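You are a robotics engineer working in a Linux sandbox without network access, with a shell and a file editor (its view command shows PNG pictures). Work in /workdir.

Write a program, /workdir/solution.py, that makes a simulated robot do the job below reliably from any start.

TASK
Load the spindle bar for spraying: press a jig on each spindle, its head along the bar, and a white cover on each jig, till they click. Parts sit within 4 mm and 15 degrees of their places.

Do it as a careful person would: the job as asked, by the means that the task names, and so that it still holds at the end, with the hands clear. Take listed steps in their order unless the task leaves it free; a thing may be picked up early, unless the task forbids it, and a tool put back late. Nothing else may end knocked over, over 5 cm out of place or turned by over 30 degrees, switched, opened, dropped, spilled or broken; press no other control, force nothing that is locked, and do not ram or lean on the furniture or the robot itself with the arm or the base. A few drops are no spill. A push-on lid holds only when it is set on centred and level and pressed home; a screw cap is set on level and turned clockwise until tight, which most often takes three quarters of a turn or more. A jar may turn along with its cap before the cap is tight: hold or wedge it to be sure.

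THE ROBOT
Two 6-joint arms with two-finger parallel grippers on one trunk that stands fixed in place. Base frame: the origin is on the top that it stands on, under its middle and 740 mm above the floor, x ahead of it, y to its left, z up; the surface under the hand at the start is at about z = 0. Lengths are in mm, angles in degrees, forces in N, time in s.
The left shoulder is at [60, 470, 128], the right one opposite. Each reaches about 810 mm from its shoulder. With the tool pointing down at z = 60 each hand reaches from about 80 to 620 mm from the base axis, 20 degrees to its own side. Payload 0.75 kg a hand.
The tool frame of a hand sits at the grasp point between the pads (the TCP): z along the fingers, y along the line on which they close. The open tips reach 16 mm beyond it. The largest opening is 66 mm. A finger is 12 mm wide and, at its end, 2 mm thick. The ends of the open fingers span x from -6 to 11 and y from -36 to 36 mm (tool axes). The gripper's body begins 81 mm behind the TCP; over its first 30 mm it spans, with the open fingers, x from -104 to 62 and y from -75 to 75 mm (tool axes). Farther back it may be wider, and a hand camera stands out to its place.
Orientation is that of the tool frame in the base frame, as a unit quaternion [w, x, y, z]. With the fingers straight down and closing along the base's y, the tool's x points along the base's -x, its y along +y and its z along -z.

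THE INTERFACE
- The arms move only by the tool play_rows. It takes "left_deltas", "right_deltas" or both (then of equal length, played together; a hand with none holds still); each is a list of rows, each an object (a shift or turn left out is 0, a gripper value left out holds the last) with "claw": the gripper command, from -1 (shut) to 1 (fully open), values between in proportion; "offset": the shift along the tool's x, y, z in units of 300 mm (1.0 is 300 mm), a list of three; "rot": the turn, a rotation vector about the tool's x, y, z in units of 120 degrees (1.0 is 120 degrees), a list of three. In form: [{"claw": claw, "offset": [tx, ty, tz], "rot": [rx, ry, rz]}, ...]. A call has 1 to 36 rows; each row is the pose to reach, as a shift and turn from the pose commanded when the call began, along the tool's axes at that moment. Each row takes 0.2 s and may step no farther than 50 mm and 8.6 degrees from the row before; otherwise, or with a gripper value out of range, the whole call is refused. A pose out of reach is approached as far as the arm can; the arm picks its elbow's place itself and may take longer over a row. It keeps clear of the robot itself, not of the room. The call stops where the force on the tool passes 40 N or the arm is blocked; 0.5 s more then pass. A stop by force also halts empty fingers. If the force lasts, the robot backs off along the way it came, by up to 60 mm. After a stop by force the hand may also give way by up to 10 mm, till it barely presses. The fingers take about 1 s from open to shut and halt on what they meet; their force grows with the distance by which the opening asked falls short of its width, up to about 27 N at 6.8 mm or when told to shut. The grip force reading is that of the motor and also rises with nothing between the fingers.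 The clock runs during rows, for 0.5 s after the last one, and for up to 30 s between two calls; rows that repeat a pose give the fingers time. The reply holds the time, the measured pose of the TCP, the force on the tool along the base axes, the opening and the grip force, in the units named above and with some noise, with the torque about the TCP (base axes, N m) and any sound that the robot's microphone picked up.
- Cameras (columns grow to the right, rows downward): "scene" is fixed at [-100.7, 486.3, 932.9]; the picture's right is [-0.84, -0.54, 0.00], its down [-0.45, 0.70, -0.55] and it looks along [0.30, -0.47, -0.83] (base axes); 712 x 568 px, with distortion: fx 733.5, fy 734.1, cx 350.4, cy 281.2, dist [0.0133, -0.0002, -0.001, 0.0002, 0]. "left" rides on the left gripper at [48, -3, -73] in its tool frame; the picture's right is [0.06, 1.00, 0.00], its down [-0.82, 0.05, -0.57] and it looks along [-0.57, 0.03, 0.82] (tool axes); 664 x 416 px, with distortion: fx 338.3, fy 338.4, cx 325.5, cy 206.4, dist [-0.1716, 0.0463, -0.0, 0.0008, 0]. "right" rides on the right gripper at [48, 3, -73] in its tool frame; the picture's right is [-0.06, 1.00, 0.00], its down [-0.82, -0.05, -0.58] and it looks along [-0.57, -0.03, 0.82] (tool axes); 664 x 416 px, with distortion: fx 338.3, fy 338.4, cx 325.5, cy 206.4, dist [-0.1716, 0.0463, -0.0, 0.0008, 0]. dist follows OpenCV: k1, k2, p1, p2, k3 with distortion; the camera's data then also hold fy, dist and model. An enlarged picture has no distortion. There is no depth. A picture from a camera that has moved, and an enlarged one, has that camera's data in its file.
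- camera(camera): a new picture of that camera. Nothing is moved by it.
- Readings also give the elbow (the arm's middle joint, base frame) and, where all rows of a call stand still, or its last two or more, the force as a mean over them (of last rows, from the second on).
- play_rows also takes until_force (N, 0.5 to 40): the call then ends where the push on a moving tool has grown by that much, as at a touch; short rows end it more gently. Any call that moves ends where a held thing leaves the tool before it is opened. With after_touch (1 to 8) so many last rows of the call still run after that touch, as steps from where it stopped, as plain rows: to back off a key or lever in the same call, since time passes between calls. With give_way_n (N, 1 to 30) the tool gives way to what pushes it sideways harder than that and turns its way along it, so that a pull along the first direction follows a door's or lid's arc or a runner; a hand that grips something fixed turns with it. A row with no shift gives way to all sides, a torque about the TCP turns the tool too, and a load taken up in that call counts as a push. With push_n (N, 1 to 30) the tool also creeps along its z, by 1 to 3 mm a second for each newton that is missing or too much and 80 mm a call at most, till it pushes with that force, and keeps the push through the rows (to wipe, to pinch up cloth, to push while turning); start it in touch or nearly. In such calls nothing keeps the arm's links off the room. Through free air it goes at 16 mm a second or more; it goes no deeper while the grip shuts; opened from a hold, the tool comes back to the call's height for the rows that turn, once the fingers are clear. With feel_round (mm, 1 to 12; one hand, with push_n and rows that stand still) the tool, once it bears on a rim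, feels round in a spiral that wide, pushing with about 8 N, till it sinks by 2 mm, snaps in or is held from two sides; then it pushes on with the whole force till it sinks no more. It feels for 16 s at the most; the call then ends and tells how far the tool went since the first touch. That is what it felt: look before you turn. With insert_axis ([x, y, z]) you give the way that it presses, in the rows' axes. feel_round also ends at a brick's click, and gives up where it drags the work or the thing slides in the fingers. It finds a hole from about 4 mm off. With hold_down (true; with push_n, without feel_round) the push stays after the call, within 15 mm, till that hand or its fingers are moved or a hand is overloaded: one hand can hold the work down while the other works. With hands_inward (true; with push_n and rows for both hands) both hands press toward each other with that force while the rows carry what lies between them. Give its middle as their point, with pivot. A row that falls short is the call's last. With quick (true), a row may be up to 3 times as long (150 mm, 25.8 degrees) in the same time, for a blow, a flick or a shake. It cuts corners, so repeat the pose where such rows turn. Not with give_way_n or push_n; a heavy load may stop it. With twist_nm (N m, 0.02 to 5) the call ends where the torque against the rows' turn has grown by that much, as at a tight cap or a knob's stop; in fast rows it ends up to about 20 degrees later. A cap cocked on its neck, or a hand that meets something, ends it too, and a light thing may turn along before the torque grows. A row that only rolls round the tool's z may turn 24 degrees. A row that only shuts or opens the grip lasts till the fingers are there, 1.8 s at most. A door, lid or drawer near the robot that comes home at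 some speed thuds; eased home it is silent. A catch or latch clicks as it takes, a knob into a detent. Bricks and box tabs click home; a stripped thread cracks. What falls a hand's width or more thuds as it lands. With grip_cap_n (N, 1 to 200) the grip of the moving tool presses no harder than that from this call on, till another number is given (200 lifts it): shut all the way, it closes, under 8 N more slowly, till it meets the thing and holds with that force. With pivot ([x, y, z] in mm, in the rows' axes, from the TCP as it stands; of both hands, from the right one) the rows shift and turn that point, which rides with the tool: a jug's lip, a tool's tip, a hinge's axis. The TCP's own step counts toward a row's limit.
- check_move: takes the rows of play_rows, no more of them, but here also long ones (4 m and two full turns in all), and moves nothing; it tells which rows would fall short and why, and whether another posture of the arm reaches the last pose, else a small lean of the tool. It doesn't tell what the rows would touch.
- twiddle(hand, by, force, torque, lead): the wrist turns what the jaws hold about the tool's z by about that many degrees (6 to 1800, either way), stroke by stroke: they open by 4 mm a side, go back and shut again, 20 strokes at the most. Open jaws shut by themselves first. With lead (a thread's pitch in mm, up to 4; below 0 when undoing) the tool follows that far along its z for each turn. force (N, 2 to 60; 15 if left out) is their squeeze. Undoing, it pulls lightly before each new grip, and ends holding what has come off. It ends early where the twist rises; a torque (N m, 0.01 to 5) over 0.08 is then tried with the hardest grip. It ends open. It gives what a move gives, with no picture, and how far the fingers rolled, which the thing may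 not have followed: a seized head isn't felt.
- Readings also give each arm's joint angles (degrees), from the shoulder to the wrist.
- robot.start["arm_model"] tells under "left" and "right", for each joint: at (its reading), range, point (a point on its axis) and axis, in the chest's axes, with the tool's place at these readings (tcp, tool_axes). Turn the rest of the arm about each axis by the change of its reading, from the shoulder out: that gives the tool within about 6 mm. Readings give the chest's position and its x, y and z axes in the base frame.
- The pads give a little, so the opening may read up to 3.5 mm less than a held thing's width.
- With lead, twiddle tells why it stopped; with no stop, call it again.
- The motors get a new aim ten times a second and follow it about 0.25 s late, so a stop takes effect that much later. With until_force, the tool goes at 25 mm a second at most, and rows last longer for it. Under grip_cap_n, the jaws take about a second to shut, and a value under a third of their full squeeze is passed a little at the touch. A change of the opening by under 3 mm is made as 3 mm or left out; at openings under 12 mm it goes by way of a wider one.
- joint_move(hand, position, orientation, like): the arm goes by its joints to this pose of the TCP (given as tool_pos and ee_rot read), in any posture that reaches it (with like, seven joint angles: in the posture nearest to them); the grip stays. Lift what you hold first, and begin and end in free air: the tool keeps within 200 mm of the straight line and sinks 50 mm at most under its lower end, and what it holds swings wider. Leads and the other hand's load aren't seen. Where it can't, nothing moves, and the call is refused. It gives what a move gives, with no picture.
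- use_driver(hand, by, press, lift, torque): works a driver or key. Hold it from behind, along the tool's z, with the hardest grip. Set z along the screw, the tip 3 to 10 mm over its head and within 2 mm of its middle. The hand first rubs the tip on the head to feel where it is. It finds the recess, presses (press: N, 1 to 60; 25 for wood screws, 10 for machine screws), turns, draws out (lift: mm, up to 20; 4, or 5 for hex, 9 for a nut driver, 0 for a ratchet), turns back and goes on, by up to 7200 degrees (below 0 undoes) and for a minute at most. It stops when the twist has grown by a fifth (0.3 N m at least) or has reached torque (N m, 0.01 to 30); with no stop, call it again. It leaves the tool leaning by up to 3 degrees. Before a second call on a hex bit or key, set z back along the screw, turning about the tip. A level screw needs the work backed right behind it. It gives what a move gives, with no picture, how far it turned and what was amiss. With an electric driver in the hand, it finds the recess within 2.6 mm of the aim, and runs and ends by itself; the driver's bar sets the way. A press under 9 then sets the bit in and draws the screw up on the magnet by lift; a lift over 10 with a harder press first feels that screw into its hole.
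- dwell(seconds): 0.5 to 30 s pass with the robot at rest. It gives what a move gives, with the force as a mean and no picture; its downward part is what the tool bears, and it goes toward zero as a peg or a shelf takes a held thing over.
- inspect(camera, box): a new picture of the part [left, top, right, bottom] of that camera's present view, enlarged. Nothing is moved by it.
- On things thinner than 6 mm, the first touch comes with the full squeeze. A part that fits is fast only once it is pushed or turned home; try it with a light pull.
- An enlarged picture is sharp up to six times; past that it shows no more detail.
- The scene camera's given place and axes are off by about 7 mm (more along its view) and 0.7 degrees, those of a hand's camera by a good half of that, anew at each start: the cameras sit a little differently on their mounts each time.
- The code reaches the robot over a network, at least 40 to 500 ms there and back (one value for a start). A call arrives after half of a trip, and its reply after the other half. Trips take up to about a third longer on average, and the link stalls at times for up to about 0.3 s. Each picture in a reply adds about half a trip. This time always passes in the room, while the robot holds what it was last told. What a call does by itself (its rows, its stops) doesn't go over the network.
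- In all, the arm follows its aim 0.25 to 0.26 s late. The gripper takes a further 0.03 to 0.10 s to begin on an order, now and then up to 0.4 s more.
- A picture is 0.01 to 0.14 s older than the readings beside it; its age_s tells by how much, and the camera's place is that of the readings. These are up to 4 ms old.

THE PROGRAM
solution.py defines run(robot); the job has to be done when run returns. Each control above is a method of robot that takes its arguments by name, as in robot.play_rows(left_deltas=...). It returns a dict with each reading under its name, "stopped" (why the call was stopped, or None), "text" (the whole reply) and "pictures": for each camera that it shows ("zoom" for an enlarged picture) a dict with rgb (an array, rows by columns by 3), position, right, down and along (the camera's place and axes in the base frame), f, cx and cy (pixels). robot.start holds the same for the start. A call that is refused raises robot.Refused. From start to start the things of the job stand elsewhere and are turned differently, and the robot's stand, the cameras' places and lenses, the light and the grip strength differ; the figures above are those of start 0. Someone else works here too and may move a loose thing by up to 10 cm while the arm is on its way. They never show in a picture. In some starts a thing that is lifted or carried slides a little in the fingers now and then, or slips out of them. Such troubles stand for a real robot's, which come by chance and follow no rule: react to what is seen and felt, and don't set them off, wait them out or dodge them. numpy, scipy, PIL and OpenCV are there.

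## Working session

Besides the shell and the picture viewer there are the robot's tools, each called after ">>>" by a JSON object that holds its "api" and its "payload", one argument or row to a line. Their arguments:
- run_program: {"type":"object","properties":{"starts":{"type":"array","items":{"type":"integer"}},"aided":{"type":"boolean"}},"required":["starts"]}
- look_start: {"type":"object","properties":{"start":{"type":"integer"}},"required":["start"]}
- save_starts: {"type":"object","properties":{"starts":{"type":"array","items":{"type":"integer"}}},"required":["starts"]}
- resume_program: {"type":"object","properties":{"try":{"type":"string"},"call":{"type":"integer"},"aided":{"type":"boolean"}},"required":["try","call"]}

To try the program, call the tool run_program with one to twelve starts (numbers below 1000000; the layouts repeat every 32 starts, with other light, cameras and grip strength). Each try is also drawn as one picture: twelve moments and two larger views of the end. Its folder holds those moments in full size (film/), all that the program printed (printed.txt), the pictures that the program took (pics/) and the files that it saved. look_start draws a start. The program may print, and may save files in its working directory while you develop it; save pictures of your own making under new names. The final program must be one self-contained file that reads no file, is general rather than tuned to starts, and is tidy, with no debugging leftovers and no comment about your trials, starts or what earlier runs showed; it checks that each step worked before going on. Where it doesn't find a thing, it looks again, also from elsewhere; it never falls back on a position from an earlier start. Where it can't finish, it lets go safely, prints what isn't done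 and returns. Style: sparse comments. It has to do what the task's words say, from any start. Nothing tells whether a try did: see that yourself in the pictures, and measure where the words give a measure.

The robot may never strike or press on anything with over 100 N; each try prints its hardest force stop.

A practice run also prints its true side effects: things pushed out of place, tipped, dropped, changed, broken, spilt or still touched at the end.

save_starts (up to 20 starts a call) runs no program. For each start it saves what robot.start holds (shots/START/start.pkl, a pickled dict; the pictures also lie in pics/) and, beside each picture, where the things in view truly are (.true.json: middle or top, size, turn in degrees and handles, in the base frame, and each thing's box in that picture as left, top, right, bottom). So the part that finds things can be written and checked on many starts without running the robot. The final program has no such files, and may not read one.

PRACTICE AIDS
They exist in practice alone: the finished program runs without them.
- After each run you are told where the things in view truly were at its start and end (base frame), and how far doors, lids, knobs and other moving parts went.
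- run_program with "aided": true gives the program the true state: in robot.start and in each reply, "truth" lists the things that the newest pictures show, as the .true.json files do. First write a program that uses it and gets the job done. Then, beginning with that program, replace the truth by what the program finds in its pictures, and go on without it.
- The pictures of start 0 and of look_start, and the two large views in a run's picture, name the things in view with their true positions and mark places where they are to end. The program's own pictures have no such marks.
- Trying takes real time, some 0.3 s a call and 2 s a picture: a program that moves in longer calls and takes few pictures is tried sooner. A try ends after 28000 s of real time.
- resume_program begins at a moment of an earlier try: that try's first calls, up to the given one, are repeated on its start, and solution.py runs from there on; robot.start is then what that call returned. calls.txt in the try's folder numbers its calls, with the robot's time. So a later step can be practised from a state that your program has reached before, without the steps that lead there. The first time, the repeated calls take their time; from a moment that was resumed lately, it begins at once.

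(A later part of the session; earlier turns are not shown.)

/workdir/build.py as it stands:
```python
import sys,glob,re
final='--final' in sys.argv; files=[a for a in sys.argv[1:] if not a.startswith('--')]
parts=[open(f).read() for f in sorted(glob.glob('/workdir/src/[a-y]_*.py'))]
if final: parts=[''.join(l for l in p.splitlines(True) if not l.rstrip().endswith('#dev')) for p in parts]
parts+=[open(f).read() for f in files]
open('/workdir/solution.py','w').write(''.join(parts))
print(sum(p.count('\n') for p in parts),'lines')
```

```bash
cd /workdir && cat runs/044_start154/log.txt | cut -c1-220 | head -220
```

```text
  leaflet [515.1 -69.2] 92.5 0.81 tray [ 288. -118.] rack [296.2 221.4]
  spindle 0 [ 0.3 -3.5 -1.  -3.   1.5 -3.1] 0.0 [-0.9  0.   0.9  5.8 -5.6  3.1] 0.0
  spindle 1 [-1.1 -3.3 -1.3 -0.6  2.8 -1.3] 0.01 [-1.9 -0.4 -0.7 12.2  5.7 -6.1] 0.0
  spindle 2 [ 3.3 -0.3 -0.5 -0.6 -2.   4.5] 0.01 [  2.7  -4.3  12.9 -12.    6.6  -3.6] 0.1
  spindle 3 [ 1.1 -2.6 -2.3  0.3  0.4  0.3] 0.0 [4.5 0.2 1.9 2.7 7.3 7.7] 0.0
  spindle 4 [ 1.8 -3.5  1.4 -3.1 -0.6  6. ] 0.0 [ 3.3  2.8  4.2 11.5  1.8  1.5] 0.0
  spindle 5 [ 2.7 -3.  -0.4 -1.3 -2.6 -1.1] 0.0 [ 4.5  0.1 -0.  -0.1  0.2  1.1] 0.0
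SURVEY 26 j[377, 56, 9]0.71 j[413, 382, 9]0.65 j[235, 38, 9]0.64 j[146, 233, 9]0.63 j[399, 260, 18]0.62 j[132, 94, 9]0.61 c[413, -263, 12]0.90 c[378, -138, 12]0.88 c[285, -284, 12]0.87 c[259, -1, 12]0.87 c[142, -179, 12]
MOVE left jig [398.6 260.4  18. ] 2 2.0 tip[ 0 -6 22] a[ 0.  -0.8 -0.6] x[ 0.   0.6 -0.8] 24.0 61.5
 examine 2 [-0.5 -1.7 -0.4 -0.5 -0.1  1. ] [ 0.   0.1  0.  -0.6  0.1  0.3] 0.66
[0][1] grasp [-0.6  0.3  0.6 -0.1  0.  -0.1] [-3.9  2.3  0.9] opening 10.7 12 [-0.1 -0.5  0.6  0.1  0.2 -0.1] [-2.9  1.2  0.7]
  leave [-0.5 -0.5  0.6] 45.0
 in hand [ 0.4  0.4 -0.2  0.8  0.3 -0.2] 0.78 0.78 10.7
[2] in hand [ 0.  -0.3  0.1  0.2  0.  -1.4] 0.93 0.93 10.7
[3] in hand [ 0.  -0.6 -0.1 -0.4 -0.  -0.6] 0.96 0.96 10.7
[4] target [-0.3  0.8 -0.2] 0.77
   above [ 0.5 -0.5 36.8  0.1  0.1  0.3] F [ 1.5 -1.1 -2.8]
   in [-0.3 -1.3 21.4 -0.2  0.1  0.2] F [ 2.  -0.8  2.1]
   down [ 0.5 -1.9  1.1 -0.2  0.2  0.4] F [ 1.6 -1.7  2.6]
   F 4 [ 1.3 -0.4  6.7] -1.5
   F 8 [ 0.7 -1.5 12. ] -1.8
   F 12 [ 1.1 -1.3 15.9] -2.0
   F 16 [ 2.4 -2.8 19.6] -2.1
   !! left ['heard: snap'] None 188.6
   F 20 [ 1.6  1.3 21.6] -3.2
   pushed [-0.1 -0.6 -1.9 -0.5 -0.  -0.2] F [ 0.1  0.  -0.8]
 seat True [-0.  -0.3 -1.5 -0.5 -0.5 -1.6] 0.79
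[5]MOVE left jig [146.5 232.8   9. ] 5 3.1 tip[ 0 -2 25] a[ 0.  -0.9 -0.5] x[ 0.   0.5 -0.9] 24.0 193.1
 examine 2 [-0.4 -2.5 -0.5 -0.4  0.  -0.2] [ 0.  -0.9 -0.2 -1.3  0.1  0.1] 0.8
[6][7] grasp [-0.2  0.3 -0.2 -0.4 -0.1 -0.2] [0.3 1.1 2.4] opening 10.7 12 [ 0.   0.4  0.4 -0.1 -0.2 -0.2] [ 2.1 -0.5  3.4]
 in hand [ 1.2  1.  -0.5  1.5  0.3  0.6] 0.77 0.77 10.7
[8] in hand [ 0.1  0.1  0.1  0.5 -0.  -0.9] 0.88 0.88 10.7
[9] in hand [-0.   0.1  0.   0.1  0.  -0.3] 0.93 0.93 10.7
[10] target [0. 0. 0.] 0.0
   above [-0.7  0.  37.  -0.1  0.1 -0. ] F [ 1.7 -2.6 -3. ]
   in [ 0.3 -0.6 21.8  0.  -0.2  0.3] F [1.2 0.2 2.1]
   down [ 0.2 -0.4  0.3  0.  -0.3  0. ] F [ 1.5 -0.4  2.3]
   F 4 [ 0.2 -0.5  5.2] -0.8
   F 8 [1.2 0.5 9.1] -0.9
   F 12 [ 0.4 -0.3 13.2] -1.0
   F 16 [ 1.1  1.  17.7] -1.1
   !! left ['heard: snap'] None 253.6
   F 20 [ 4.8 -2.5 19. ] -2.1
   pushed [-0.4  0.5 -1.7  0.3  0.  -0.3] F [-2.   0.2  1. ]
 seat True [-0.4 -1.  -1.8 -1.3  0.1  0.6] 0.84
[11]MOVE left jig [376.7  56.4   9. ] (array([203.3, -15. ]), array([0. , 1. , 0.1])) 8.1 tip[ 0 -3 27] a[ 0.  -1.   0.3] x[ 0.  -0.3 -1. ] 24.0 258.2
 examine 2 [ 0.4 -1.3 -0.1  0.1  0.1  0.1] [-0.2  0.6  0.3  0.5  0.2  0.1] 0.68
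[12][13] grasp [ 0.9  0.1  0.1 -0.1 -0.1  0.2] [-2.7  3.4  1. ] opening 10.7 12 [ 0.1  0.4  0.4 -0.1 -0.1  0. ] [-3.4  4.  -0.6]
  leave [-0.8  0.   0.6] 2.9
 in hand [ 1.4  0.6  0.5  0.4 -0.2 -0.4] 0.68 0.68 10.7
[14] in hand [-0.  -0.2  0.2 -0.1  0.1  0.1] 0.76 0.76 10.7
[15] down [ 0.2 -0.7  0.5  0.1  0.3 -0. ] [ 3.  -6.5 -2.3] 1.2 -0.1
  leave [0.3 0.2 0.9] 0.3
MOVE left jig [160.1 -40.    9. ] 3 1.9 tip[ 0 -2 25] a[ 0.  -0.9 -0.5] x[ 0.   0.5 -0.9] 24.0 305.5
 examine 2 [-2.4 -2.6 -0.8 -0.1  0.  -0.1] [ 0.  -0.7 -0.3 -1.3  0.1 -0.3] 0.79
[16][17] grasp [-0.2  0.  -0.4 -0.  -0.1 -0.3] [ 0.  -2.7 -1.8] opening 10.7 12 [ 0.8  1.1 -2.4 -0.3 -0.2 -0.3] [-0.6 -5.7 -0.6]
 in hand [ 2.1  1.2  1.   1.  -0.1 -0.4] 0.77 0.77 10.7
[18] in hand [0.  0.3 0.2 0.7 0.2 0.5] 0.9 0.9 10.7
[19] in hand [-0.   0.4  0.1  0.4  0.  -0.1] 0.89 0.89 10.7
[20] target [-0.  0.  0.] 0.0
   above [-0.7  0.5 37.6  0.1 -0.1 -0.2] F [-0.3 -1.1 -3.8]
   in [ 0.1 -0.3 21.4  0.  -0.1  0.1] F [ 1.  -1.1  2.2]
   down [ 0.3 -0.6  0.1 -0.1 -0.  -0. ] F [-0.1 -1.   2. ]
   F 4 [-1.1  1.9  6.4] -0.3
   F 8 [-0.9  0.  11.3] -0.4
   F 12 [-1.5  2.2 16. ] -0.7
   F 16 [-0.6 -0.1 19.9] -0.7
   !! left ['heard: snap'] None 367.9
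   F 20 [-1.   1.8 21.6] -1.9
   pushed [-0.3  0.1 -1.6 -0.1 -0.1 -0.4] F [ 1.5 -0.4  0. ]
 seat True [-0.4 -1.4 -1.5 -1.3  0.1  0.2] 0.86
[21]MOVE left jig [131.9  94.2   9. ] 4 4.6 tip[ 0 -2 18] a[ 0.  -0.9 -0.5] x[ 0.   0.5 -0.9] 24.0 372.6
 examine 2 [-0.6 -2.6 -0.6 -0.5 -0.2 -0. ] [-0.1 -1.1 -0.1 -1.3  0.3  0.3] 0.78
[22][23] grasp [ 0.   0.3  0.5 -0.3  0.   0.1] [0.7 1.  1.8] opening 10.7 12 [ 0.1  0.3  1.3 -0.3 -0.  -0.1] [-0.3 -1.1  3.2]
  leave [0.  0.8 0.6] 3.9
 in hand [ 1.3  1.2 -0.   2.9  0.  -0. ] 0.71 0.71 10.7
[24] in hand [ 0.1  0.4  0.3  0.7 -0.2 -1. ] 0.83 0.83 10.7
[25] in hand [ 0.   0.4  0.   0.3 -0.  -0.5] 0.83 0.83 10.7
[26] target [-0.2  0.1  0. ] 0.68
   above [-0.3 -0.1 37.   0.2  0.2 -0.4] F [ 1.4 -0.6  2. ]
   in [-0.1  0.2 21.2 -0.   0.1  0.2] F [-0.4 -0.6  1.5]
   down [ 0.1 -0.2 -0.3 -0.   0.2  0.1] F [ 0.  -1.2  2.6]
   F 4 [ 0.1 -0.8  7.1] -0.2
   F 8 [-0.9  0.2 12. ] -0.3
   F 12 [-0.9  0.5 15.8] -0.4
   !! left ['heard: snap'] None 419.0
   F 16 [-2.6  1.9 22. ] -1.3
   pushed [-0.1  0.3 -1.4  0.4  0.1 -0.3] F [ 0.6 -1.6  0.4]
 seat True [-0.1 -1.6 -1.9 -1.6  0.   0.8] 0.82
[27]MOVE right cover [ 377.6 -137.5   12.1] (array([160., -80.]), array([-1.,  0.,  0.])) 24.4 tip[-26   0  -2] a[ 0.5 -0.8 -0.3] x[0.9 0.5 0.2] 42.800000000000004 113.4
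 examine 2 [-0.2  1.1 -0.3  0.3  0.4 -0.2] [ 0.  -1.  -0.2  0.5 -0.3  0.4] 0.94
[28][29] grasp [-0.6  0.5  0.3  0.2 -0.2  0.1] [1.4 0.3 1.9] opening 33.8 35.800000000000004 [-0.7  0.8  0.8  0.1 -0.2  0.1] [ 0.4 -1.3  3.1]
  leave [0.4 0.  0.9] 17.0
 in hand [-0.4 -0.2 -1.1  0.6  1.2 -3.6] 0.86 0.86 33.8
[30]   !! right [] stopped in row 10 (right hand): the held thing left the tool; the commanded pose is now the measured one 473.2
TROUBLE Trouble stopped in row 10 (right hand): the held thing left the tool; the commanded pose is now the measured one
  leaflet [514.9 -69. ] 92.5 0.77 tray [ 288. -118.] rack [296.5 221.2]
  spindle 0 [-1.5 -3.8 -0.1 -4.  -0.5 -7.2] 0.0 [ 0.5 -4.9 -0.2 18.7  0.6  0.9] 0.0
  spindle 1 [ 2.6 -1.8 -2.5  0.8  0.1 -0. ] 0.01 [-2.7  1.4 -1.  -2.4  3.8 -2.9] 0.0
  spindle 2 [-0.1  0.2 -1.  -0.4  0.1  1.4] 0.69 [ -0.4   1.5  -5.6 -11.4  -0.6   1.5] 0.45
  spindle 3 [-0.1  0.2 -0.9 -0.5 -0.1  0.3] 0.67 [  1.5   1.5  -5.6 -10.8   0.    0.3] 0.44
  spindle 4 [-0.1  0.  -1.  -0.5  0.   0.8] 0.59 [  2.3   2.   -4.9 -10.   -0.8   1.3] 0.36
  spindle 5 [-0.1  0.  -1.7 -0.6  0.   0.7] 0.6 [  2.    1.7  -5.5 -10.6   0.6   0.5] 0.38
SURVEY 26 j30.67 j50.60 j20.69 j40.59 j[413, 382, 9]0.65 j[234, 38, 9]0.63 c[285, -284, 12]0.86 c[413, -263, 12]0.86 c[259, -1, 12]0.86 c[160, 46, 12]0.80 c[142, -180, 12]0.79 c[201, -83, 23]0.71
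MOVE left jig [413.1 382.2   9. ] (array([225. , 203.3]), array([0. , 1. , 0.1])) 8.8 tip[ 0 -2 27] a[ 0.  -0.9  0.5] x[ 0.  -0.5 -0.9] 24.0 537.4
 examine 2 [ 0.1 -2.1  1.4 -0.3  0.1  0.1] [-0.   0.2 -0.3 -0.   0.1 -0.1] 0.74
[31][32] grasp [ 0.2  0.5 -0.2 -0.   0.2  0.4] [ 1.4  1.  -3.1] opening 10.7 12 [-0.6  1.3 -0.5 -0.1  0.5  0.6] [0.7 0.3 0.3]
  leave [0.3 0.3 0.9] 0.7
 in hand [ 2.7  1.2  0.3  0.5 -1.1  1. ] 0.71 0.71 10.7
[33] in hand [-0.1  1.7 -0.2  4.  -0.1 -0.4] 0.76 0.76 10.7
[34] down [-0.1 -1.7  0.5  0.3  0.  -0.3] [ 1.8 -1.5 -3.3] 1.9 0.2
MOVE right jig [200.  160.1   9. ] 1 1.6 tip[ 0 -2 25] a[ 0.  -0.8 -0.6] x[ 0.   0.6 -0.8] 24.0 589.5
 examine 2 [-4.   1.3  0.3  0.   0.7 -0.1] [-0.1 -0.6 -0.1 -0.7 -0.  -0.2] 0.75
[35][36] grasp [ 0.3 -0.6 -0.4  0.2 -0.2 -0. ] [-0.1  1.4 -2.9] opening 10.7 12 [ 3.9 -0.9 -3.2  0.4  0.4  0.2] [ 0.   6.1 -2.3]
 in hand [-1.8  3.7 -0.7  1.7  0.2  0.1] 0.79 0.79 10.7
[37] in hand [ 0.1  0.6 -0.1  1.6 -0.2 -0.4] 0.94 0.94 10.7
[38] in hand [-0.   0.5  0.1  0.5  0.  -0.1] 0.91 0.91 10.7
[39] target [-0.3  0.1  0. ] 0.9
   above [ 0.3  0.1 36.7  0.3  0.   0.2] F [1.1 0.2 2. ]
   in [-0.1 -0.1 21.3  0.  -0.1 -0.3] F [-1.   0.9  1.6]
   down [-0.1  0.2  1.6 -0.1 -0.1 -0.1] F [-2.5 -5.1  2.7]
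   F 4 [-1.9 -1.   6.4] -0.3
   F 8 [-2.1 -3.5 11.5] -0.4
   F 12 [-2.9 -3.6 14.8] -0.5
   F 16 [-3.6 -2.9 19.1] -0.6
   !! right ['heard: snap'] None 736.9
   F 20 [-4.8 -5.1 23.2] -1.6
   pushed [-0.1  0.2 -0.  -0.3  0.1  0.2] F [ 0.5 -0.2  1.4]
 seat True [-0.5  0.1 -0.2 -0.4 -0.  -0.6] 0.86
[40]MOVE right jig [234.4  38.1   9. ] 0 10.5 tip[ 0 -3 50] a[ 0.  -1.  -0.2] x[ 0.   0.2 -1. ] 17.5 741.4
 examine 2 [-0.6  0.8 -0.  -0.1  0.1  0.1] [ 0.   0.7  0.1  0.5 -0.1 -0. ] 0.83
[41][42] grasp [-0.2 -0.3  0.3 -0.1  0.   0. ] [0.7 0.3 2.2] opening 10.2 10.5 [-0.1 -0.3  0.7 -0.1  0.   0.1] [1.  1.3 6.6]
 in hand [-1.4  2.1  0.1  1.7  0.7 -0.4] 0.87 0.87 10.2
[43] in hand [-0.   0.1  0.1  0.3 -0.1 -0.3] 0.95 0.95 10.2
[44] in hand [-0.  -0.3  0.1 -0.2  0.1 -0.4] 0.94 0.94 10.2
[45] target [0. 0. 0.] 0.0
   above [ 0.8  0.4 37.1  0.  -0.2 -0.1] F [-0.4  2.   0.4]
   in [ 0.4  0.2 21.3  0.1  0.1 -0. ] F [0.5 1.2 1.3]
   down [-0.3 -0.2  1.3 -0.2  0.3 -0.1] F [-2.3 -0.9  5.1]
   F 4 [-4.2 -1.3  9.9] -0.3
   F 8 [-4.6 -2.8 14.4] -0.5
   F 12 [-3.8 -1.  16. ] -0.7
   !! right ['heard: snap'] None 784.1
   F 16 [-4.5 -2.8 22.5] -1.5
   pushed [-0.1  0.9 -0.2 -0.   0.4  0.4] F [-0.5 -1.  -0.5]
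 seat True [-0.6 -0.2  0.2  0.1 -0.1  1.6] 0.92
[46]MOVE left cover [160.3  45.6  12.1] (array([120.,  80.]), array([1., 0., 0.])) 8.8 tip[-4  8  1] a[-0.5  0.9 -0. ] x[-0.9 -0.5  0. ] 40.8 673.6
 examine 2 [ 0.4  2.1  0.1 -0.1 -0.1  0.2] [ 0.7 -2.2  0.2 -0.7 -0.1 -3.6] 0.92
[47][48] grasp [ 0.7 -0.5 -0.4  0.3 -0.2  0.2] [ 0.4 -6.9 -1.9] opening 29.0 28.8 [ 0.2  0.  -0.3  0.1 -0.5  0.1] [ 1.  -8.3  0. ]
 in hand [0.5 2.1 1.3 0.2 0.3 2.8] 0.81 0.81 29.0
[49] in hand [ 0.2  2.3 -0.7 -5.6 -0.5  0.6] 0.85 0.85 27.5
[50] REPLAN (array([120.,  80.]), array([1., 0., 0.])) 7.4
 in hand [ 0.1 -0.2 -0.2 -1.  -0.1  0.8] 0.75 0.75 27.5
[51] down [ 1.4 -0.3  0.3  0.1  0.1 -0.1] [-2.4  2.4  1.3] 4.9 -1.4
  leave [0.7 0.5 0.4] 0.5
MOVE right cover [119.9  80.1  36.1] 1 1.6 tip[-3  0 -4] a[-0.5  0.  -0.9] x[-0.9  0.   0.5] 36.2 801.6
 examine 1 [ 1.3 -1.5 -8.4 -9.9 -0.  -0.3] [-0.1  0.4 -0.4  1.9 -0.9 -0.3] 0.67
[52]MOVE right cover [116.6  88.4  37.4] 1 1.7 tip[-3  0 -4] a[-0.5  0.  -0.9] x[-0.9  0.   0.5] 36.2 857.5
 examine 2 [-0.4  0.1  6.   7.9  0.9  0.4] [ 0.2 -0.  -0.3 -0.2  0.  -0.3] 0.74
[53][54]MOVE right cover [118.6  83.1  37.1] 1 1.6 tip[-3  0 -4] a[-0.5  0.  -0.9] x[-0.9  0.   0.5] 36.2 879.9
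 examine 2 [-0.3 -0.   0.   1.1  0.   0.4] [-0.3 -0.2 -0.8 -0.7 -0.5 -0.1] 0.65
[55][56] grasp [ 0.3  0.2 -0.4  0.2 -0.1  0.3] [-2.8 -4.5  2. ] opening 23.7 24.2 [-0.   0.2  0.1  0.1  0.1  0.3] [-1.8 -3.8  1.2]
 in hand [ 1.2 -0.3 -0.4  1.4  0.4  0. ] 0.73 0.73 23.7
[57] in hand [ 0.4  0.2  1.6 -0.1  0.7 -0.2] 0.88 0.88 23.7
[58] in hand [ 0.1 -0.   0.1 -0.6  0.3 -0.1] 0.85 0.85 23.7
[59]   above [ 0.2 -0.7 32.3 -0.2 -0.3  0. ] F [7.2 4.5 0.9]
   in [-0.8 -0.3 14.7 -0.2 -0.1  0.1] F [0.6 0.6 3. ]
   down [-0.5  0.   0.4 -0.1 -0.1  0.2] F [-7.  -5.1 -1.7]
   F 4 [-0.9 -1.1  3.3] -0.4
   !! right ['heard: snap'] None 937.8
   F 8 [-7.2 -6.2  8.2] -1.4
   pushed [ 0.  -0.7 -1.1 -0.2 -0.3  0.3] F [1.8 0.9 1.2]
 seat True [ 0.7 -0.6 -0.2  1.1 -1.5  0.2] 0.84
[60]MOVE right cover [201.2 -82.8  22.5] (array([120.,   0.]), array([-1.,  0.,  0.])) 9.2 tip[4 7 1] a[ 0.5  0.9 -0. ] x[ 0.9 -0.5  0. ] 40.8 942.2
 examine 2 [-0.2 -1.   0.8 -5.6  0.4 -0.7] [-0.3  0.3  0.   0.2 -0.1  0.5] 0.88
[61][62] grasp [-0.7 -0.3  0.1  0.3 -0.1 -0.1] [ 1.3  0.6 -2.4] opening 27.8 28.8 [-0.4  1.4 -0.7  0.1  0.  -0.2] [0.2 1.  0.2]
 in hand [-0.3  0.  -0.8 -2.1  0.  -0.6] 0.82 0.82 27.8
[63]   !! right [] stopped in row 11 (right hand): the held thing left the tool; the commanded pose is now the measured one 967.7
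TROUBLE Trouble stopped in row 11 (right hand): the held thing left the tool; the commanded pose is now the measured one
  leaflet [515.  -69.2] 92.5 0.73 tray [ 288. -118.] rack [296.4 221.6]
  spindle 0 [-0.1  0.1 -0.3 -0.3  0.2  2.3] 0.66 [ 1.9  0.7 -5.9 -7.7  1.7  1.5] 0.43
  spindle 1 [-0.6 -0.5  2.7 -2.6  1.9 -1.2] 0.43 [ 0.2  0.9 -0.9  1.9  0.3 -0. ] 0.69
  spindle 2 [-0.2  0.2 -0.5 -0.4  0.1  1.1] 0.61 [ -2.8   2.   -4.5 -12.2   1.    0. ] 0.46
  spindle 3 [-0.1 -0.  -1.4 -0.6 -0.1  0.1] 0.64 [ -2.8   0.6  -6.7 -10.5  -1.2   0.5] 0.44
  spindle 4 [-0.1  0.2 -0.6 -0.4  0.1  0.8] 0.62 [  1.1   1.6  -4.9 -10.8  -0.4   0.9] 0.39
  spindle 5 [-0.2  0.3 -0.5 -0.2  0.2  0.9] 0.62 [ -0.7   1.1  -5.9 -10.6  -2.1   0.5] 0.34
SURVEY 26 j30.64 j50.62 j20.61 j40.62 j10.69 j00.66 c10.69 c[259, -1, 12]0.86 c[413, -263, 12]0.86 c[285, -284, 12]0.86 c[128, -56, 16]0.76 c[142, -179, 12]0.74
MOVE right cover [ 142.3 -179.2   12.1] (array([ 120., -200.]), array([1., 0., 0.])) 8.8 tip[-4 -8  1] a[-0.5 -0.9 -0. ] x[-0.9  0.5  0. ] 40.8 1086.5
 examine 2 [-1.   0.5  1.3 -0.   0.1 -0.2] [ 0.2 -0.1 -0.   0.2  0.   0.7] 0.96
[64][65] grasp [-0.2  0.5 -0.   0.  -0.2  0.4] [0.3 0.8 2.4] opening 28.3 28.8 [ 0.   0.5  0.4 -0.  -0.1  0.1] [1.8 1.6 5.2]
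 in hand [ 0.3 -0.1  0.   2.2 -0.  -1.2] 0.85 0.85 28.3
[66] in hand [-0.5 -0.8 -0.3  0.9  0.5 -2.5] 0.87 0.87 27.7
[67] down [-1.2  0.7 -0.4  0.  -0.5  0.2] [-2.1 -7.4 13.3] 9.1 1.2
  leave [ 0.8 -0.5  0.4] 0.4
MOVE left cover [ 119.9 -200.1   36.1] 3 1.8 tip[-3  0 -4] a[-0.5  0.  -0.9] x[-0.9  0.   0.5] 36.2 1032.5
 examine 2 [-2.6  1.5 -1.9 -2.4 -0.1 -0.3] [ 0.1 -0.3  1.8 -1.4 -2.3  0. ] 0.82
[68][69] grasp [ 0.5 -0.6 -0.3  0.3 -0.1 -0. ] [ 2.6 -8.3 -3.7] opening 23.7 24.2 [ 0.1 -1.7 -0.7  0.6  0.1  0. ] [ 1.4 -3.5 -0.2]
 in hand [ 0.8 -0.9 -1.7 -0.2  1.4  1.1] 0.83 0.83 23.7
[70] in hand [-0.2  0.   0.1 -0.1  0.5 -0. ] 0.89 0.89 23.7
[71] in hand [ 0.1 -0.1  0.1 -0.3  0.5  0. ] 0.82 0.82 23.7
[72]   above [ 0.3 -2.1 34.5 -0.3  0.1  0.4] F [ 0.7 -0.5 -2.8]
   in [ 0.2 -0.  15.8 -0.1 -0.2  0.1] F [-0.4  0.   2.1]
   down [-0.8  0.1  3.2  0.3 -0.1  0.1] F [-0.5 -0.8  2.9]
   !! left ['heard: snap'] None 1223.3
   F 4 [-1.4 -1.5  3.6] -4.5
   pushed [-0.8  1.3 -1.3  0.1 -0.1 -0.2] F [ 1.7 -1.5 -1.6]
 seat True [ 4.7  1.9 10.  -1.2 -0.6  0.3] 0.7
[73]MOVE right cover [ 412.9 -262.7   12.1] (array([ 360., -280.]), array([-1.,  0.,  0.])) 9.2 tip[4 7 1] a[ 0.5  0.9 -0. ] x[ 0.9 -0.5  0. ] 40.8 1159.8
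 examine 2 [ 0.5 -0.3 -0.4  0.   0.3 -0. ] [ 0.  0. -0.  0.  0.  0.] 0.0
[74][75]TROUBLE Lost a cover isn't where it was
  leaflet [514.8 -68.8] 92.3 0.7 tray [ 288.  -119.5] rack [296.7 221.3]
  spindle 0 [-0.1  0.5 -0.4 -0.2  0.1  2. ] 0.69 [  2.2   1.4  -5.4 -10.6   0.8   1.7] 0.44
  spindle 1 [-0.1  0.2  5.5 -2.  -0.3  0.4] 0.43 [-0.2  1.2 -1.1  1.5  0.1  0.2] 0.68
  spindle 2 [-0.2  0.4 -0.4 -0.3 -0.1  1.3] 0.64 [ 2.8 -0.8 -7.  -2.   1.3 -0.1] 0.46
  spindle 3 [ 0.9 -0.2  3.7 -2.3 -2.3  3.4] 0.48 [ 0.   1.3 -1.3 -0.2  0.  -0.1] 0.67
  spindle 4 [ 0.3  0.3 -1.3 -0.4 -0.2  0.9] 0.61 [  2.    1.4  -6.  -10.5   1.    0.6] 0.47
  spindle 5 [-0.1 -0.3 -1.5 -0.7  0.1  0.8] 0.6 [-0.4  1.  -6.3 -9.6 -2.4  1.3] 0.45
SURVEY 25 j30.67 j50.60 j20.64 j40.61 j10.68 j00.69 c10.68 c30.67 c[259, -1, 12]0.87 c[285, -284, 12]0.85 c[353, -345, 16]0.79 c[128, -56, 16]0.76
MOVE right cover [ 285.5 -283.9   12.1] (array([ 120., -200.]), array([-1.,  0.,  0.])) 9.5 tip[4 7 1] a[ 0.5  0.9 -0. ] x[ 0.9 -0.5  0. ] 40.8 1359.8
 examine 2 [-0.7 -0.4 -0.2 -0.3  0.   0.5] [ 0.   0.5  0.2  0.1 -0.   0.8] 0.96
```

```bash
cd /workdir && python build.py --final && python -c "import solution" && grep -n -i -E "log\(|shot|diff|#dev|start [0-9]|trial|open\(" solution.py; python -m pyflakes solution.py 2>&1 | head; sed -n 1,480p solution.py
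```

```text
1978 lines
163:        counts = np.ceil(norm(np.diff(sheet[..., :3], axis=0), axis=-1).max(1) / step).clip(1).astype(int)
219:            at, along = (s[:, 1:] + s[:, :-1]) / 2, np.diff(s, axis=1)
220:            across = np.diff(at, axis=0)
1171:        moved = np.r_[0, np.cumsum(np.abs(np.diff(q, axis=0)).max(1))]
python3.13: No module named pyflakes
"""Loads the spindle bar: six jigs onto the spindles, then six covers onto the jigs.

Lengths are in mm, angles in degrees, poses are 4x4 matrices in the base frame.
"""
import collections
import contextlib
import functools
import itertools

import cv2
import numpy as np
from scipy import ndimage
from scipy.spatial import cKDTree
from scipy.spatial.transform import Rotation

inv = np.linalg.inv
norm = np.linalg.norm
UP = np.array([0.0, 0.0, 1.0])
SIDES = ("left", "right")


class Trouble(Exception):
    """A step didn't work."""


class NoWay(Trouble):
    """A move wasn't begun."""


class Lost(Trouble):
    """Things aren't where they were seen."""


# ---------------------------------------------------------------- geometry

def rot(vector):
    return cv2.Rodrigues(np.radians(np.asarray(vector, float)))[0]


def rotvec(R):
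    return np.degrees(Rotation.from_matrix(R).as_rotvec())


def spin(axis, angle):
    """Rotation matrices about the coordinate axis 0, 1 or 2; angle may be an array."""
    angle = np.radians(np.asarray(angle, float))
    i, j = (axis + 1) % 3, (axis + 2) % 3
    R = np.zeros(angle.shape + (3, 3))
    R[..., axis, axis] = 1
    R[..., i, i] = R[..., j, j] = np.cos(angle)
    R[..., j, i] = np.sin(angle)
    R[..., i, j] = -R[..., j, i]
    return R


def pose(R=np.eye(3), p=(0, 0, 0)):
    R, p = np.asarray(R, float), np.asarray(p, float)
    T = np.zeros(np.broadcast_shapes(R.shape[:-2], p.shape[:-1]) + (4, 4))
    T[..., :3, :3], T[..., :3, 3], T[..., 3, 3] = R, p, 1
    return T


def shift(*p):
    return pose(p=np.ravel(p))


def raised(T, by):
    return shift(0, 0, by) @ T


def apply(T, points):
    return np.asarray(points, float) @ np.swapaxes(T[..., :3, :3], -1, -2) + (
        T[..., None, :3, 3] if np.ndim(points) > 1 else T[..., :3, 3])


def unit(v):
    v = np.asarray(v, float)
    return v / np.maximum(norm(v, axis=-1, keepdims=True), 1e-12)


def angle_between(a, b):
    return np.degrees(np.arccos(np.clip(np.sum(unit(a) * unit(b), -1), -1, 1)))


def gap(A, B):
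    """Distance and angle between two poses."""
    cos = (np.sum(A[..., :3, :3] * B[..., :3, :3], (-1, -2)) - 1) / 2
    return norm(A[..., :3, 3] - B[..., :3, 3], axis=-1), np.degrees(np.arccos(np.clip(cos, -1, 1)))


def blend(A, B, fractions):
    t = np.asarray(fractions, float)[:, None]
    turn = Rotation.from_rotvec(t * np.radians(rotvec(A[:3, :3].T @ B[:3, :3]))).as_matrix()
    return pose(A[:3, :3] @ turn, A[:3, 3] + t * (B[:3, 3] - A[:3, 3]))


def grid(*axes):
    return np.stack(np.meshgrid(*axes, indexing="ij"), -1).reshape(-1, len(axes)).astype(float)


def cheapest(costs, extra, patience):
    """The index with the least sum of costs and extra(*index), which is slow and never negative."""
    best, least = None, np.inf
    for flat in np.argsort(costs, axis=None)[:patience]:
        index = np.unravel_index(flat, costs.shape)
        if costs[index] >= least - 0.2:
            break
        total = costs[index] + extra(*index)
        if total < least:
            best, least = index, total
    return best, least


# ---------------------------------------------------------------- kinematics

SHOULDER = {"left": np.array([60.0, 470.0, 128.0]), "right": np.array([60.0, -470.0, 128.0])}
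UPPER_ARM, UPPER_BEND, FOREARM, HAND = 305.85, 11.227, 300.0, 199.744
# The upper arm may not lean far back: a wall and a shelf stand close to the bench.
LIMITS = np.array([[-150, 150], [-26, 66], [20, 165], [-160, 160], [14, 120], [-166, 166]], float)
WRIST_TO_TOOL = np.array([[0.0, 0, 1], [0, 1, 0], [-1, 0, 0]])


def forward(side, q):
    """Tool pose, elbow and wrist point for joint angles q (..., 6)."""
    q = np.asarray(q, float)
    swing = spin(2, q[..., 0])
    elbow = SHOULDER[side] + UPPER_ARM * (swing @ spin(1, q[..., 1] + UPPER_BEND))[..., 2]
    R = swing @ spin(1, q[..., 1] + q[..., 2] - 90)
    wrist = elbow + FOREARM * R[..., 0]
    R = R @ spin(0, q[..., 3]) @ spin(1, q[..., 4]) @ spin(0, q[..., 5])
    return pose(R @ WRIST_TO_TOOL, wrist + HAND * R[..., 0]), elbow, wrist


def inverse(side, T):
    """Joint angles (elbow up, wrist bent down) for tool poses; beyond the limits where out of reach."""
    w = T[..., :3, 3] - HAND * T[..., :3, 2] - SHOULDER[side]
    d = np.clip(norm(w, axis=-1), 50, UPPER_ARM + FOREARM - 0.01)
    lift = np.degrees(np.arccos((UPPER_ARM ** 2 + d * d - FOREARM ** 2) / (2 * UPPER_ARM * d)))
    knee = np.degrees(np.arccos((UPPER_ARM ** 2 + FOREARM ** 2 - d * d) / (2 * UPPER_ARM * FOREARM)))
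    q1 = np.degrees(np.arctan2(w[..., 1], w[..., 0]))
    q2 = np.degrees(np.arctan2(np.hypot(w[..., 0], w[..., 1]), w[..., 2])) - lift - UPPER_BEND
    q3 = 180 - knee + UPPER_BEND
    M = np.swapaxes(spin(2, q1) @ spin(1, q2 + q3 - 90), -1, -2) @ T[..., :3, :3] @ WRIST_TO_TOOL.T
    q4 = np.degrees(np.arctan2(M[..., 1, 0], -M[..., 2, 0]))
    q5 = np.degrees(np.arccos(np.clip(M[..., 0, 0], -1, 1)))
    q6 = np.degrees(np.arctan2(M[..., 0, 1], M[..., 0, 2]))
    return np.stack([q1, q2, q3, q4, q5, q6], -1)


def room(q, limits=LIMITS):
    """How far these joint angles are from the limits; below 0 where out of reach."""
    q, swing = np.array(q), np.radians(q[..., 0])
    q[..., 1] *= np.where(q[..., 1] < 0, np.maximum(np.abs(np.cos(swing)), np.abs(np.sin(swing))), 1)
    return np.minimum(q - limits[:, 0], limits[:, 1] - q).min(-1)



# ---------------------------------------------------------------- shapes

def refine(sheet, step):
    """Subdivides a grid of vertices (m, n, k) until no edge is longer than step."""
    for _ in range(2):
        counts = np.ceil(norm(np.diff(sheet[..., :3], axis=0), axis=-1).max(1) / step).clip(1).astype(int)
        strips = [np.linspace(a, b, n, endpoint=False) for a, b, n in zip(sheet, sheet[1:], counts)]
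        sheet = np.concatenate(strips + [sheet[-1:]]).swapaxes(0, 1)
    return sheet


def thin_out(points, cell):
    """Indices of one point per cell."""
    key = np.floor(points / cell).astype(np.int64) @ [1 << 40, 1 << 20, 1]
    return np.unique(key, return_index=True)[1]


def lathe(profile, x=0.0, y=0.0, segments=16):
    a = np.linspace(0, 2 * np.pi, segments + 1)
    return np.array([np.c_[x + r * np.cos(a), y + r * np.sin(a), np.full(len(a), z)] for r, z in profile])


def plate(x, y, z):
    return grid(x, y, [z]).reshape(2, 2, 3)


def box_sides(x, y, z):
    ring = [(x[0], y[0]), (x[1], y[0]), (x[1], y[1]), (x[0], y[1]), (x[0], y[0])]
    return np.array([[(*corner, height) for corner in ring] for height in z], float)


def arch(x, half, top, rise, feet, power=2.4):
    """U-shaped section at x, from the foot at -y over the top to the foot at +y."""
    a = np.linspace(np.pi, 0, 13)
    y = half * np.sign(np.cos(a)) * np.abs(np.cos(a)) ** (2 / power)
    z = top - rise + rise * np.abs(np.sin(a)) ** (2 / power)
    return np.c_[np.full(15, x), np.r_[-half, y, half], np.r_[feet[0], z, feet[1]]]


class Shape:
    """A body made of sheets: its possible outline edges, surface points and distance field."""

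    def __init__(self, outlined, plain=(), step=2.5, field=True):
        edges = [self.edges_of(refine(sheet, step)) for sheet in outlined]
        self.edge_at, self.edge_along, self.side_a, self.side_b = np.concatenate(edges, 1)
        fine = np.vstack([refine(s, step * 0.28).reshape(-1, 3) for s in [*outlined, *plain]])
        self.points = fine[thin_out(fine, step)]
        self.low, self.high = fine.min(0), fine.max(0)
        self.centre = (self.low + self.high) / 2
        self.radius = norm(self.points - self.centre, axis=1).max()
        self.field = None
        if field:
            self.corner = self.low - 16
            empty = np.ones(np.ceil(self.high - self.low + 33).astype(int), bool)
            empty[tuple(np.rint(fine - self.corner).astype(int).T)] = False
            self.field = ndimage.distance_transform_edt(empty).astype(np.float32)

    @staticmethod
    def edges_of(sheet):
        found = []
        for s in (sheet, sheet.swapaxes(0, 1)):
            at, along = (s[:, 1:] + s[:, :-1]) / 2, np.diff(s, axis=1)
            across = np.diff(at, axis=0)
            if np.allclose(s[0], s[-1]):
                sides = across, -np.roll(across, 1, 0)
                at, along = at[:-1], along[:-1]
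            else:
                sides = np.concatenate([across, -across[-1:]]), np.concatenate([across[:1], -across])
            found.append(np.reshape([at, along, *sides], (4, -1, 3)))
        return np.concatenate(found, 1)

    def distance(self, points):
        """Distance from the surface, good up to 16 mm."""
        index = np.rint(points - self.corner).astype(np.int32)
        return self.field[tuple(np.clip(index[..., k], 0, self.field.shape[k] - 1) for k in range(3))]

    def displacement(self, A, B):
        """How far apart two poses put any of its points."""
        return norm(apply(A, self.points) - apply(B, self.points), axis=1).max()

    def hides(self, points, directions):
        """Whether rays from these points run into the body."""
        steps = np.arange(0, 1.4 * self.radius, 1.1, dtype=np.float32)[:, None, None]
        return (self.distance(points.astype(np.float32) + steps * directions.astype(np.float32)) < 0.5).any(0)


def jig_shape():
    """Origin at the socket's mouth, z up the stem, x along the head, the long wall at +y."""
    socket = lathe([(3.8, 0), (6, 0), (6, 36), (6.3, 36.6), (6.3, 39.6), (3.5, 41.6)])
    neck = np.array([box_sides((-w, w), y, [z])[0] for z, w, y in
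                     [(41, 5, (-2.6, 3.2)), (55, 5.3, (2.7, 6.8)), (64, 6.3, (5.9, 9.1)), (68, 7.6, (7.2, 9.7))]])
    sections = [(8, 100, 78, 68), (26, 100, 78, 68), (30, 99.6, 79, 69.5), (33, 96.5, 80, 70)]
    heads = [np.array([arch(sign * x, 9.8, top, top - 90, feet) for x, top, *feet in sections]) for sign in (-1, 1)]
    bridge = grid([-8, 8], [9.8], [68, 91]).reshape(2, 2, 3)
    ribs = [grid([x], [-8.5, 8.5], [79, 85]).reshape(2, 2, 3) for x in (-9, 9)]
    return Shape([socket, neck, *heads, bridge], ribs)


def cover_shape():
    """Origin in the middle, x along the cover, z toward its crown."""
    half = [(19.5, 12.1, 15.5, -13), (26.5, 12.1, 15.5, -15.8), (29, 12.1, 15.5, -15.8),
            (33.1, 11.1, 15.2, -15.4), (35.1, 10.5, 12.5, -13.4), (36.1, 9.9, 10.8, -11.1)]
    sections = [(-x, *rest) for x, *rest in half[::-1]] + half
    return Shape([np.array([arch(x, w, top, top - 3.3, (foot, foot), 3.0) for x, w, top, foot in sections])])


JIG, COVER = jig_shape(), cover_shape()
JIG.name, COVER.name = "jig", "cover"

# The bar, rack and tray have x along their length and the origin on the table.
PINS = 90.0 * (np.arange(6) - 2.5)
BAR_TOP, SEAT_HEIGHT, PIN_TOP = 16.0, 36.0, 68.0
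COVER_HEIGHT = 88.0     # of a seated cover's middle over its jig's origin
PIN = [(6.5, 16), (6.5, 19), (5, 19), (5, SEAT_HEIGHT), (3.1, SEAT_HEIGHT), (3.1, 64), (1.5, PIN_TOP)]
BAR = Shape([plate((-275, 275), (-25, 25), BAR_TOP)] + [lathe(PIN, x) for x in PINS],
            [box_sides((-275, 275), (-25, 25), (0, BAR_TOP))], step=3.5, field=False)
SPINDLE = Shape([lathe(PIN)], field=False)
HOLES = 44.0 * (np.arange(6) - 2.5)
RACK = Shape([plate((-135, 135), (-20, 20), 30)],
             [box_sides((-135, 135), (-20, 20), (0, 30)), plate((-152, 152), (-20, 20), 5)], step=3.5, field=False)
# The tray is light and catches on a finger, so it counts as 2 mm larger all round.
TRAY = Shape([plate((-90, 90), (-68, 68), 15)], [box_sides((-90, 90), (-68, 68), (0, 15))], step=3, field=False)
# The leaflet is a tent; its origin is the middle of its front foot, and it faces +y.
LEAFLET = Shape([np.array([[(x, 0, 0), (x, -141, 265)] for x in (-210, 210)], float)],
                [np.array([[(x, -193, 0), (x, -141, 265)] for x in (-210, 210)], float)], step=7, field=False)

# Sections of a finger in tool axes: z, x from and to, y from and to (outward from the pad).
FINGER = np.array([(-73, -21, 21, 5, 26), (-58, -21, 21, 5, 26), (-50, -28, 28, 4.5, 26), (-42, -27, 27, 4, 24.5),
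                   (-35, -24, 21.5, 3.4, 22), (-20, -17.5, 16.5, 2.3, 17), (0, -10, 12.5, 1, 9), (16, -3.5, 8.5, 0, 2)])
FINGER_TIP = np.array([2.5, 0.0, 16.0])
SIGHT = unit([-48, 0, 88])      # from the hand's camera to what it holds
HAND_BOXES = np.array([((-18, -76, -99), (28, 76, -73)), ((18, -14, -96), (64, 14, -69)),
                       ((-108, -23, -139), (-40, 23, -95)), ((-43, -22, -135), (15, 22, -85)),
                       ((-44, -44, -240), (44, 44, -132))], float)


def finger_corners(opening, sign, grow=0.0):
    return np.array([[(x, sign * (opening / 2 + y), z + grow) for x in (x0 - grow, x1 + grow) for y in (y0 - grow, y1 + grow)]
                     for z, x0, x1, y0, y1 in FINGER])


def hand_corners(opening):
    boxes = [grid(*box.T) for box in HAND_BOXES]
    return np.vstack([finger_corners(opening, sign).reshape(-1, 3) for sign in (-1, 1)] + boxes)


def box_distance(outside):
    """Signed distance from the overshoots along three axes."""
    return np.sqrt(sum(np.maximum(d, 0) ** 2 for d in outside)) + np.minimum(np.maximum.reduce(outside), 0)


def finger_distance(points, opening):
    x, y, z = points[..., 0], np.abs(points[..., 1]) - opening / 2, points[..., 2]
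    x0, x1, y0, y1 = (np.interp(z, FINGER[:, 0], FINGER[:, k]) for k in range(1, 5))
    return box_distance([0.93 * np.maximum(x0 - x, x - x1), np.maximum(y0 - y, 0.93 * (y - y1)), np.maximum(z - 16, -73 - z)])


def body_distance(points):
    return np.minimum.reduce([box_distance([np.maximum(low[k] - points[..., k], points[..., k] - high[k]) for k in range(3)])
                              for low, high in HAND_BOXES])


# ---------------------------------------------------------------- pictures and calibration

CANVAS = (800, 480)


def redness(rgb):
    return (rgb[..., 0] - rgb[..., 1]) / (rgb[..., 0] + rgb[..., 1] + 16)


def camera_pose(picture):
    axes = np.c_[picture["right"], picture["down"], picture["along"]]
    return pose(Rotation.from_matrix(axes).as_matrix(), picture["position"])


class Model:
    """How an arm and its camera truly stand, against what their readings say."""

    # Spread of the errors: six joints, camera turn, camera shift, base tilt, base shift, lens.
    SPREAD = np.array([0.6] * 3 + [3.0] * 3 + [0.3] * 3 + [3.0] * 3 + [0.2] * 2 + [2.0] * 3 + [0.4, 0.7, 0.7])

    def __init__(self, side, start):
        self.side = side
        picture = start["pictures"][side]
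        signs = [-1, 1, 1, -1, 1, -1] if side == "left" else 1
        q = np.array(start["arm_model"][side]["at"])[[0, 1, 3, 4, 5, 6]] * signs
        self.given_mount = inv(forward(side, q)[0]) @ camera_pose(picture)
        self.given_f = picture["f"]
        K = np.array([[picture["f"], 0, picture["cx"]], [0, picture.get("fy", picture["f"]), picture["cy"]], [0, 0, 1]])
        straight = np.array([[picture["f"], 0, CANVAS[0] / 2], [0, picture["f"], CANVAS[1] / 2], [0, 0, 1]])
        self.maps = cv2.initUndistortRectifyMap(K, np.array(picture.get("dist", np.zeros(5))), None, straight, CANVAS, cv2.CV_32FC1)
        height, width = picture["rgb"].shape[:2]
        self.frame = (self.maps[0] > 2) & (self.maps[0] < width - 3) & (self.maps[1] > 2) & (self.maps[1] < height - 3)
        self.level = np.eye(4)
        self.set_errors(np.zeros(len(self.SPREAD)))

    def set_errors(self, e):
        self.errors, self.offsets = e, e[:6]
        self.mount = pose(rot(e[6:9]), e[9:12]) @ self.given_mount
        foot = SHOULDER[self.side] * [1, 1, 0]
        self.base = self.level @ pose(rot([e[12], e[13], 0]), foot + e[14:17]) @ shift(-foot)
        self.f = self.given_f * (1 + e[17] / 100)
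        self.centre = np.array(CANVAS) / 2 + e[18:20]

    def tool(self, q):
        return self.base @ forward(self.side, q + self.offsets)[0]

    def solve(self, T):
        return inverse(self.side, inv(self.base) @ T) - self.offsets


class View:
    """An undistorted picture of a hand camera."""

    def __init__(self, picture, model, opening):
        self.model, self.opening = model, opening
        self.q = inverse(model.side, camera_pose(picture) @ inv(model.given_mount))
        self.rgb = cv2.remap(picture["rgb"], *model.maps, cv2.INTER_CUBIC, borderMode=cv2.BORDER_REPLICATE)
        self.locate()
        rgb = cv2.GaussianBlur(self.rgb.astype(np.float32), (0, 0), 0.7)
        table = rgb[(redness(rgb) < -0.24) & (rgb[..., 1] > rgb[..., 2]) & (self.free > 0)]
        # How bright and how green the table looks.
        self.level, self.tint = (float(np.median(a)) for a in (table[:, 1], redness(table))) if len(table) > 3000 else (120, -0.31)

    def locate(self):
        self.tool = self.model.tool(self.q)
        self.pose = self.tool @ self.model.mount
        self.eye, self.from_base = self.pose[:3, 3], inv(self.pose)
        free = self.model.frame.astype(np.uint8)
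        for sign in (-1, 1):
            sections = finger_corners(self.opening, sign, 0.7)[2:]
            for pair in zip(sections, sections[1:]):
                outline = self.project(apply(self.tool, np.vstack(pair)))
                cv2.fillConvexPoly(free, cv2.convexHull(np.int32(np.rint(outline))), 0)
        self.free = cv2.erode(free, np.ones((3, 3), np.uint8))

    def project(self, points):
        local = apply(self.from_base, points)
        return self.model.centre + self.model.f * local[..., :2] / np.maximum(local[..., 2:], 5)

    def hide(self, points):
        """Leaves out the part of the picture that these points span."""
        cv2.fillConvexPoly(self.free, cv2.convexHull(np.int32(np.rint(self.project(points)))), 0)
        self.free = cv2.erode(self.free, np.ones((5, 5), np.uint8))

    def shows(self, pixels):
        return sample(self.free, pixels, cv2.INTER_NEAREST) > 0


def sample(image, pixels, mode=cv2.INTER_LINEAR):
    """Image values at pixel positions (..., 2); zero outside."""
    flat = np.reshape(pixels, (-1, 2)).astype(np.float32)
    padded = np.zeros((len(flat) // 256 + 1, 256, 2), np.float32)
    padded.reshape(-1, 2)[:len(flat)] = flat
    values = cv2.remap(image, padded, None, mode)
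    return values.reshape(-1, *image.shape[2:])[:len(flat)].reshape(np.shape(pixels)[:-1] + image.shape[2:])


def features(view):
    gray = cv2.cvtColor(view.rgb, cv2.COLOR_RGB2GRAY)
    mask = view.free & (cv2.blur(view.rgb.max(2), (5, 5)) > 50)
    keys, desc = cv2.SIFT_create(900, contrastThreshold=0.02).detectAndCompute(gray, mask)
    if len(keys) < 12:
        return np.zeros((0, 2)), None
    return np.array([k.pt for k in keys]) - 0.25, np.sqrt(desc / desc.sum(1, keepdims=True))


def match_views(views):
    """Rows of: view, other view, pixel, other pixel."""
    rows = [np.zeros((0, 6))]
    found = [(k, *features(view)) for k, view in enumerate(views)]
    for (i, at_i, desc_i), (j, at_j, desc_j) in itertools.combinations([f for f in found if len(f[1])], 2):
        likeness = desc_i @ desc_j.T
        best = likeness.argmax(1)
        second, first = np.partition(likeness, -2, axis=1)[:, -2:].T
        keep = (1 - first < 0.55 * (1 - second)) & (likeness.argmax(0)[best] == np.arange(len(best)))
        if keep.sum() < 12:
            continue
        a, b = at_i[keep], at_j[best[keep]]
        rays = [(at - v.model.centre) / v.model.f for at, v in ((a, views[i]), (b, views[j]))]
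        inliers = cv2.findEssentialMat(*rays, np.eye(3), cv2.USAC_DEFAULT, 0.999, 0.004)[1]
        if inliers is not None and inliers.sum() >= 12:
            keep = np.flatnonzero(inliers)
            keep = keep[::1 + len(keep) // 80]
            rows.append(np.c_[np.full(len(keep), i), np.full(len(keep), j), a[keep], b[keep]])
    return np.vstack(rows)


def calibrate(models, views):
    """Fits the arms' errors so that rays to the same features meet. Returns how many do."""
    matches = match_views(views)
    i, j = matches[:, :2].astype(int).T
    q = np.array([v.q for v in views])
    spread = np.tile(Model.SPREAD, len(models))

    def misses(x):
        cameras, lenses = np.zeros((len(views), 4, 4)), np.zeros((len(views), 3))
        for model, errors in zip(models, np.split(x, len(models))):
            model.set_errors(errors.copy())
            own = np.array([v.model is model for v in views])
            cameras[own], lenses[own] = model.tool(q[own]) @ model.mount, (*model.centre, model.f)
        a, b = (np.einsum("nij,nj->ni", cameras[k, :3, :3], unit(np.c_[at - lenses[k, :2], lenses[k, 2]]))
                for k, at in ((i, matches[:, 2:4]), (j, matches[:, 4:6])))
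        baseline = unit(cameras[j, :3, 3] - cameras[i, :3, 3])
        across_a, across_b = np.cross(baseline, a), np.cross(baseline, b)
        return lenses[i, 2] * np.sum(across_a * b, 1) / np.sqrt(np.sum(across_a ** 2 + across_b ** 2, 1) + 1e-9)

    x = np.concatenate([model.errors for model in models])
    for tolerance in (30, 20, 12, 7, 4, 2, 1, 0.7, 0.5, 0.5, 0.5):
        r = misses(x)
        J = np.stack([misses(x + 1e-3 * step) - r for step in np.eye(len(x))], 1) / 1e-3
        weight = (1 + (r / tolerance) ** 2) ** -1.5 / (2 * tolerance) ** 2
        x = x - np.linalg.solve(J.T @ (J * weight[:, None]) + np.diag(spread ** -2), J.T @ (weight * r) + x / spread ** 2)
    agreeing = int(np.sum(np.abs(misses(x)) < 0.7))
    for view in views:
        view.locate()
    return agreeing



# ---------------------------------------------------------------- finding things
```

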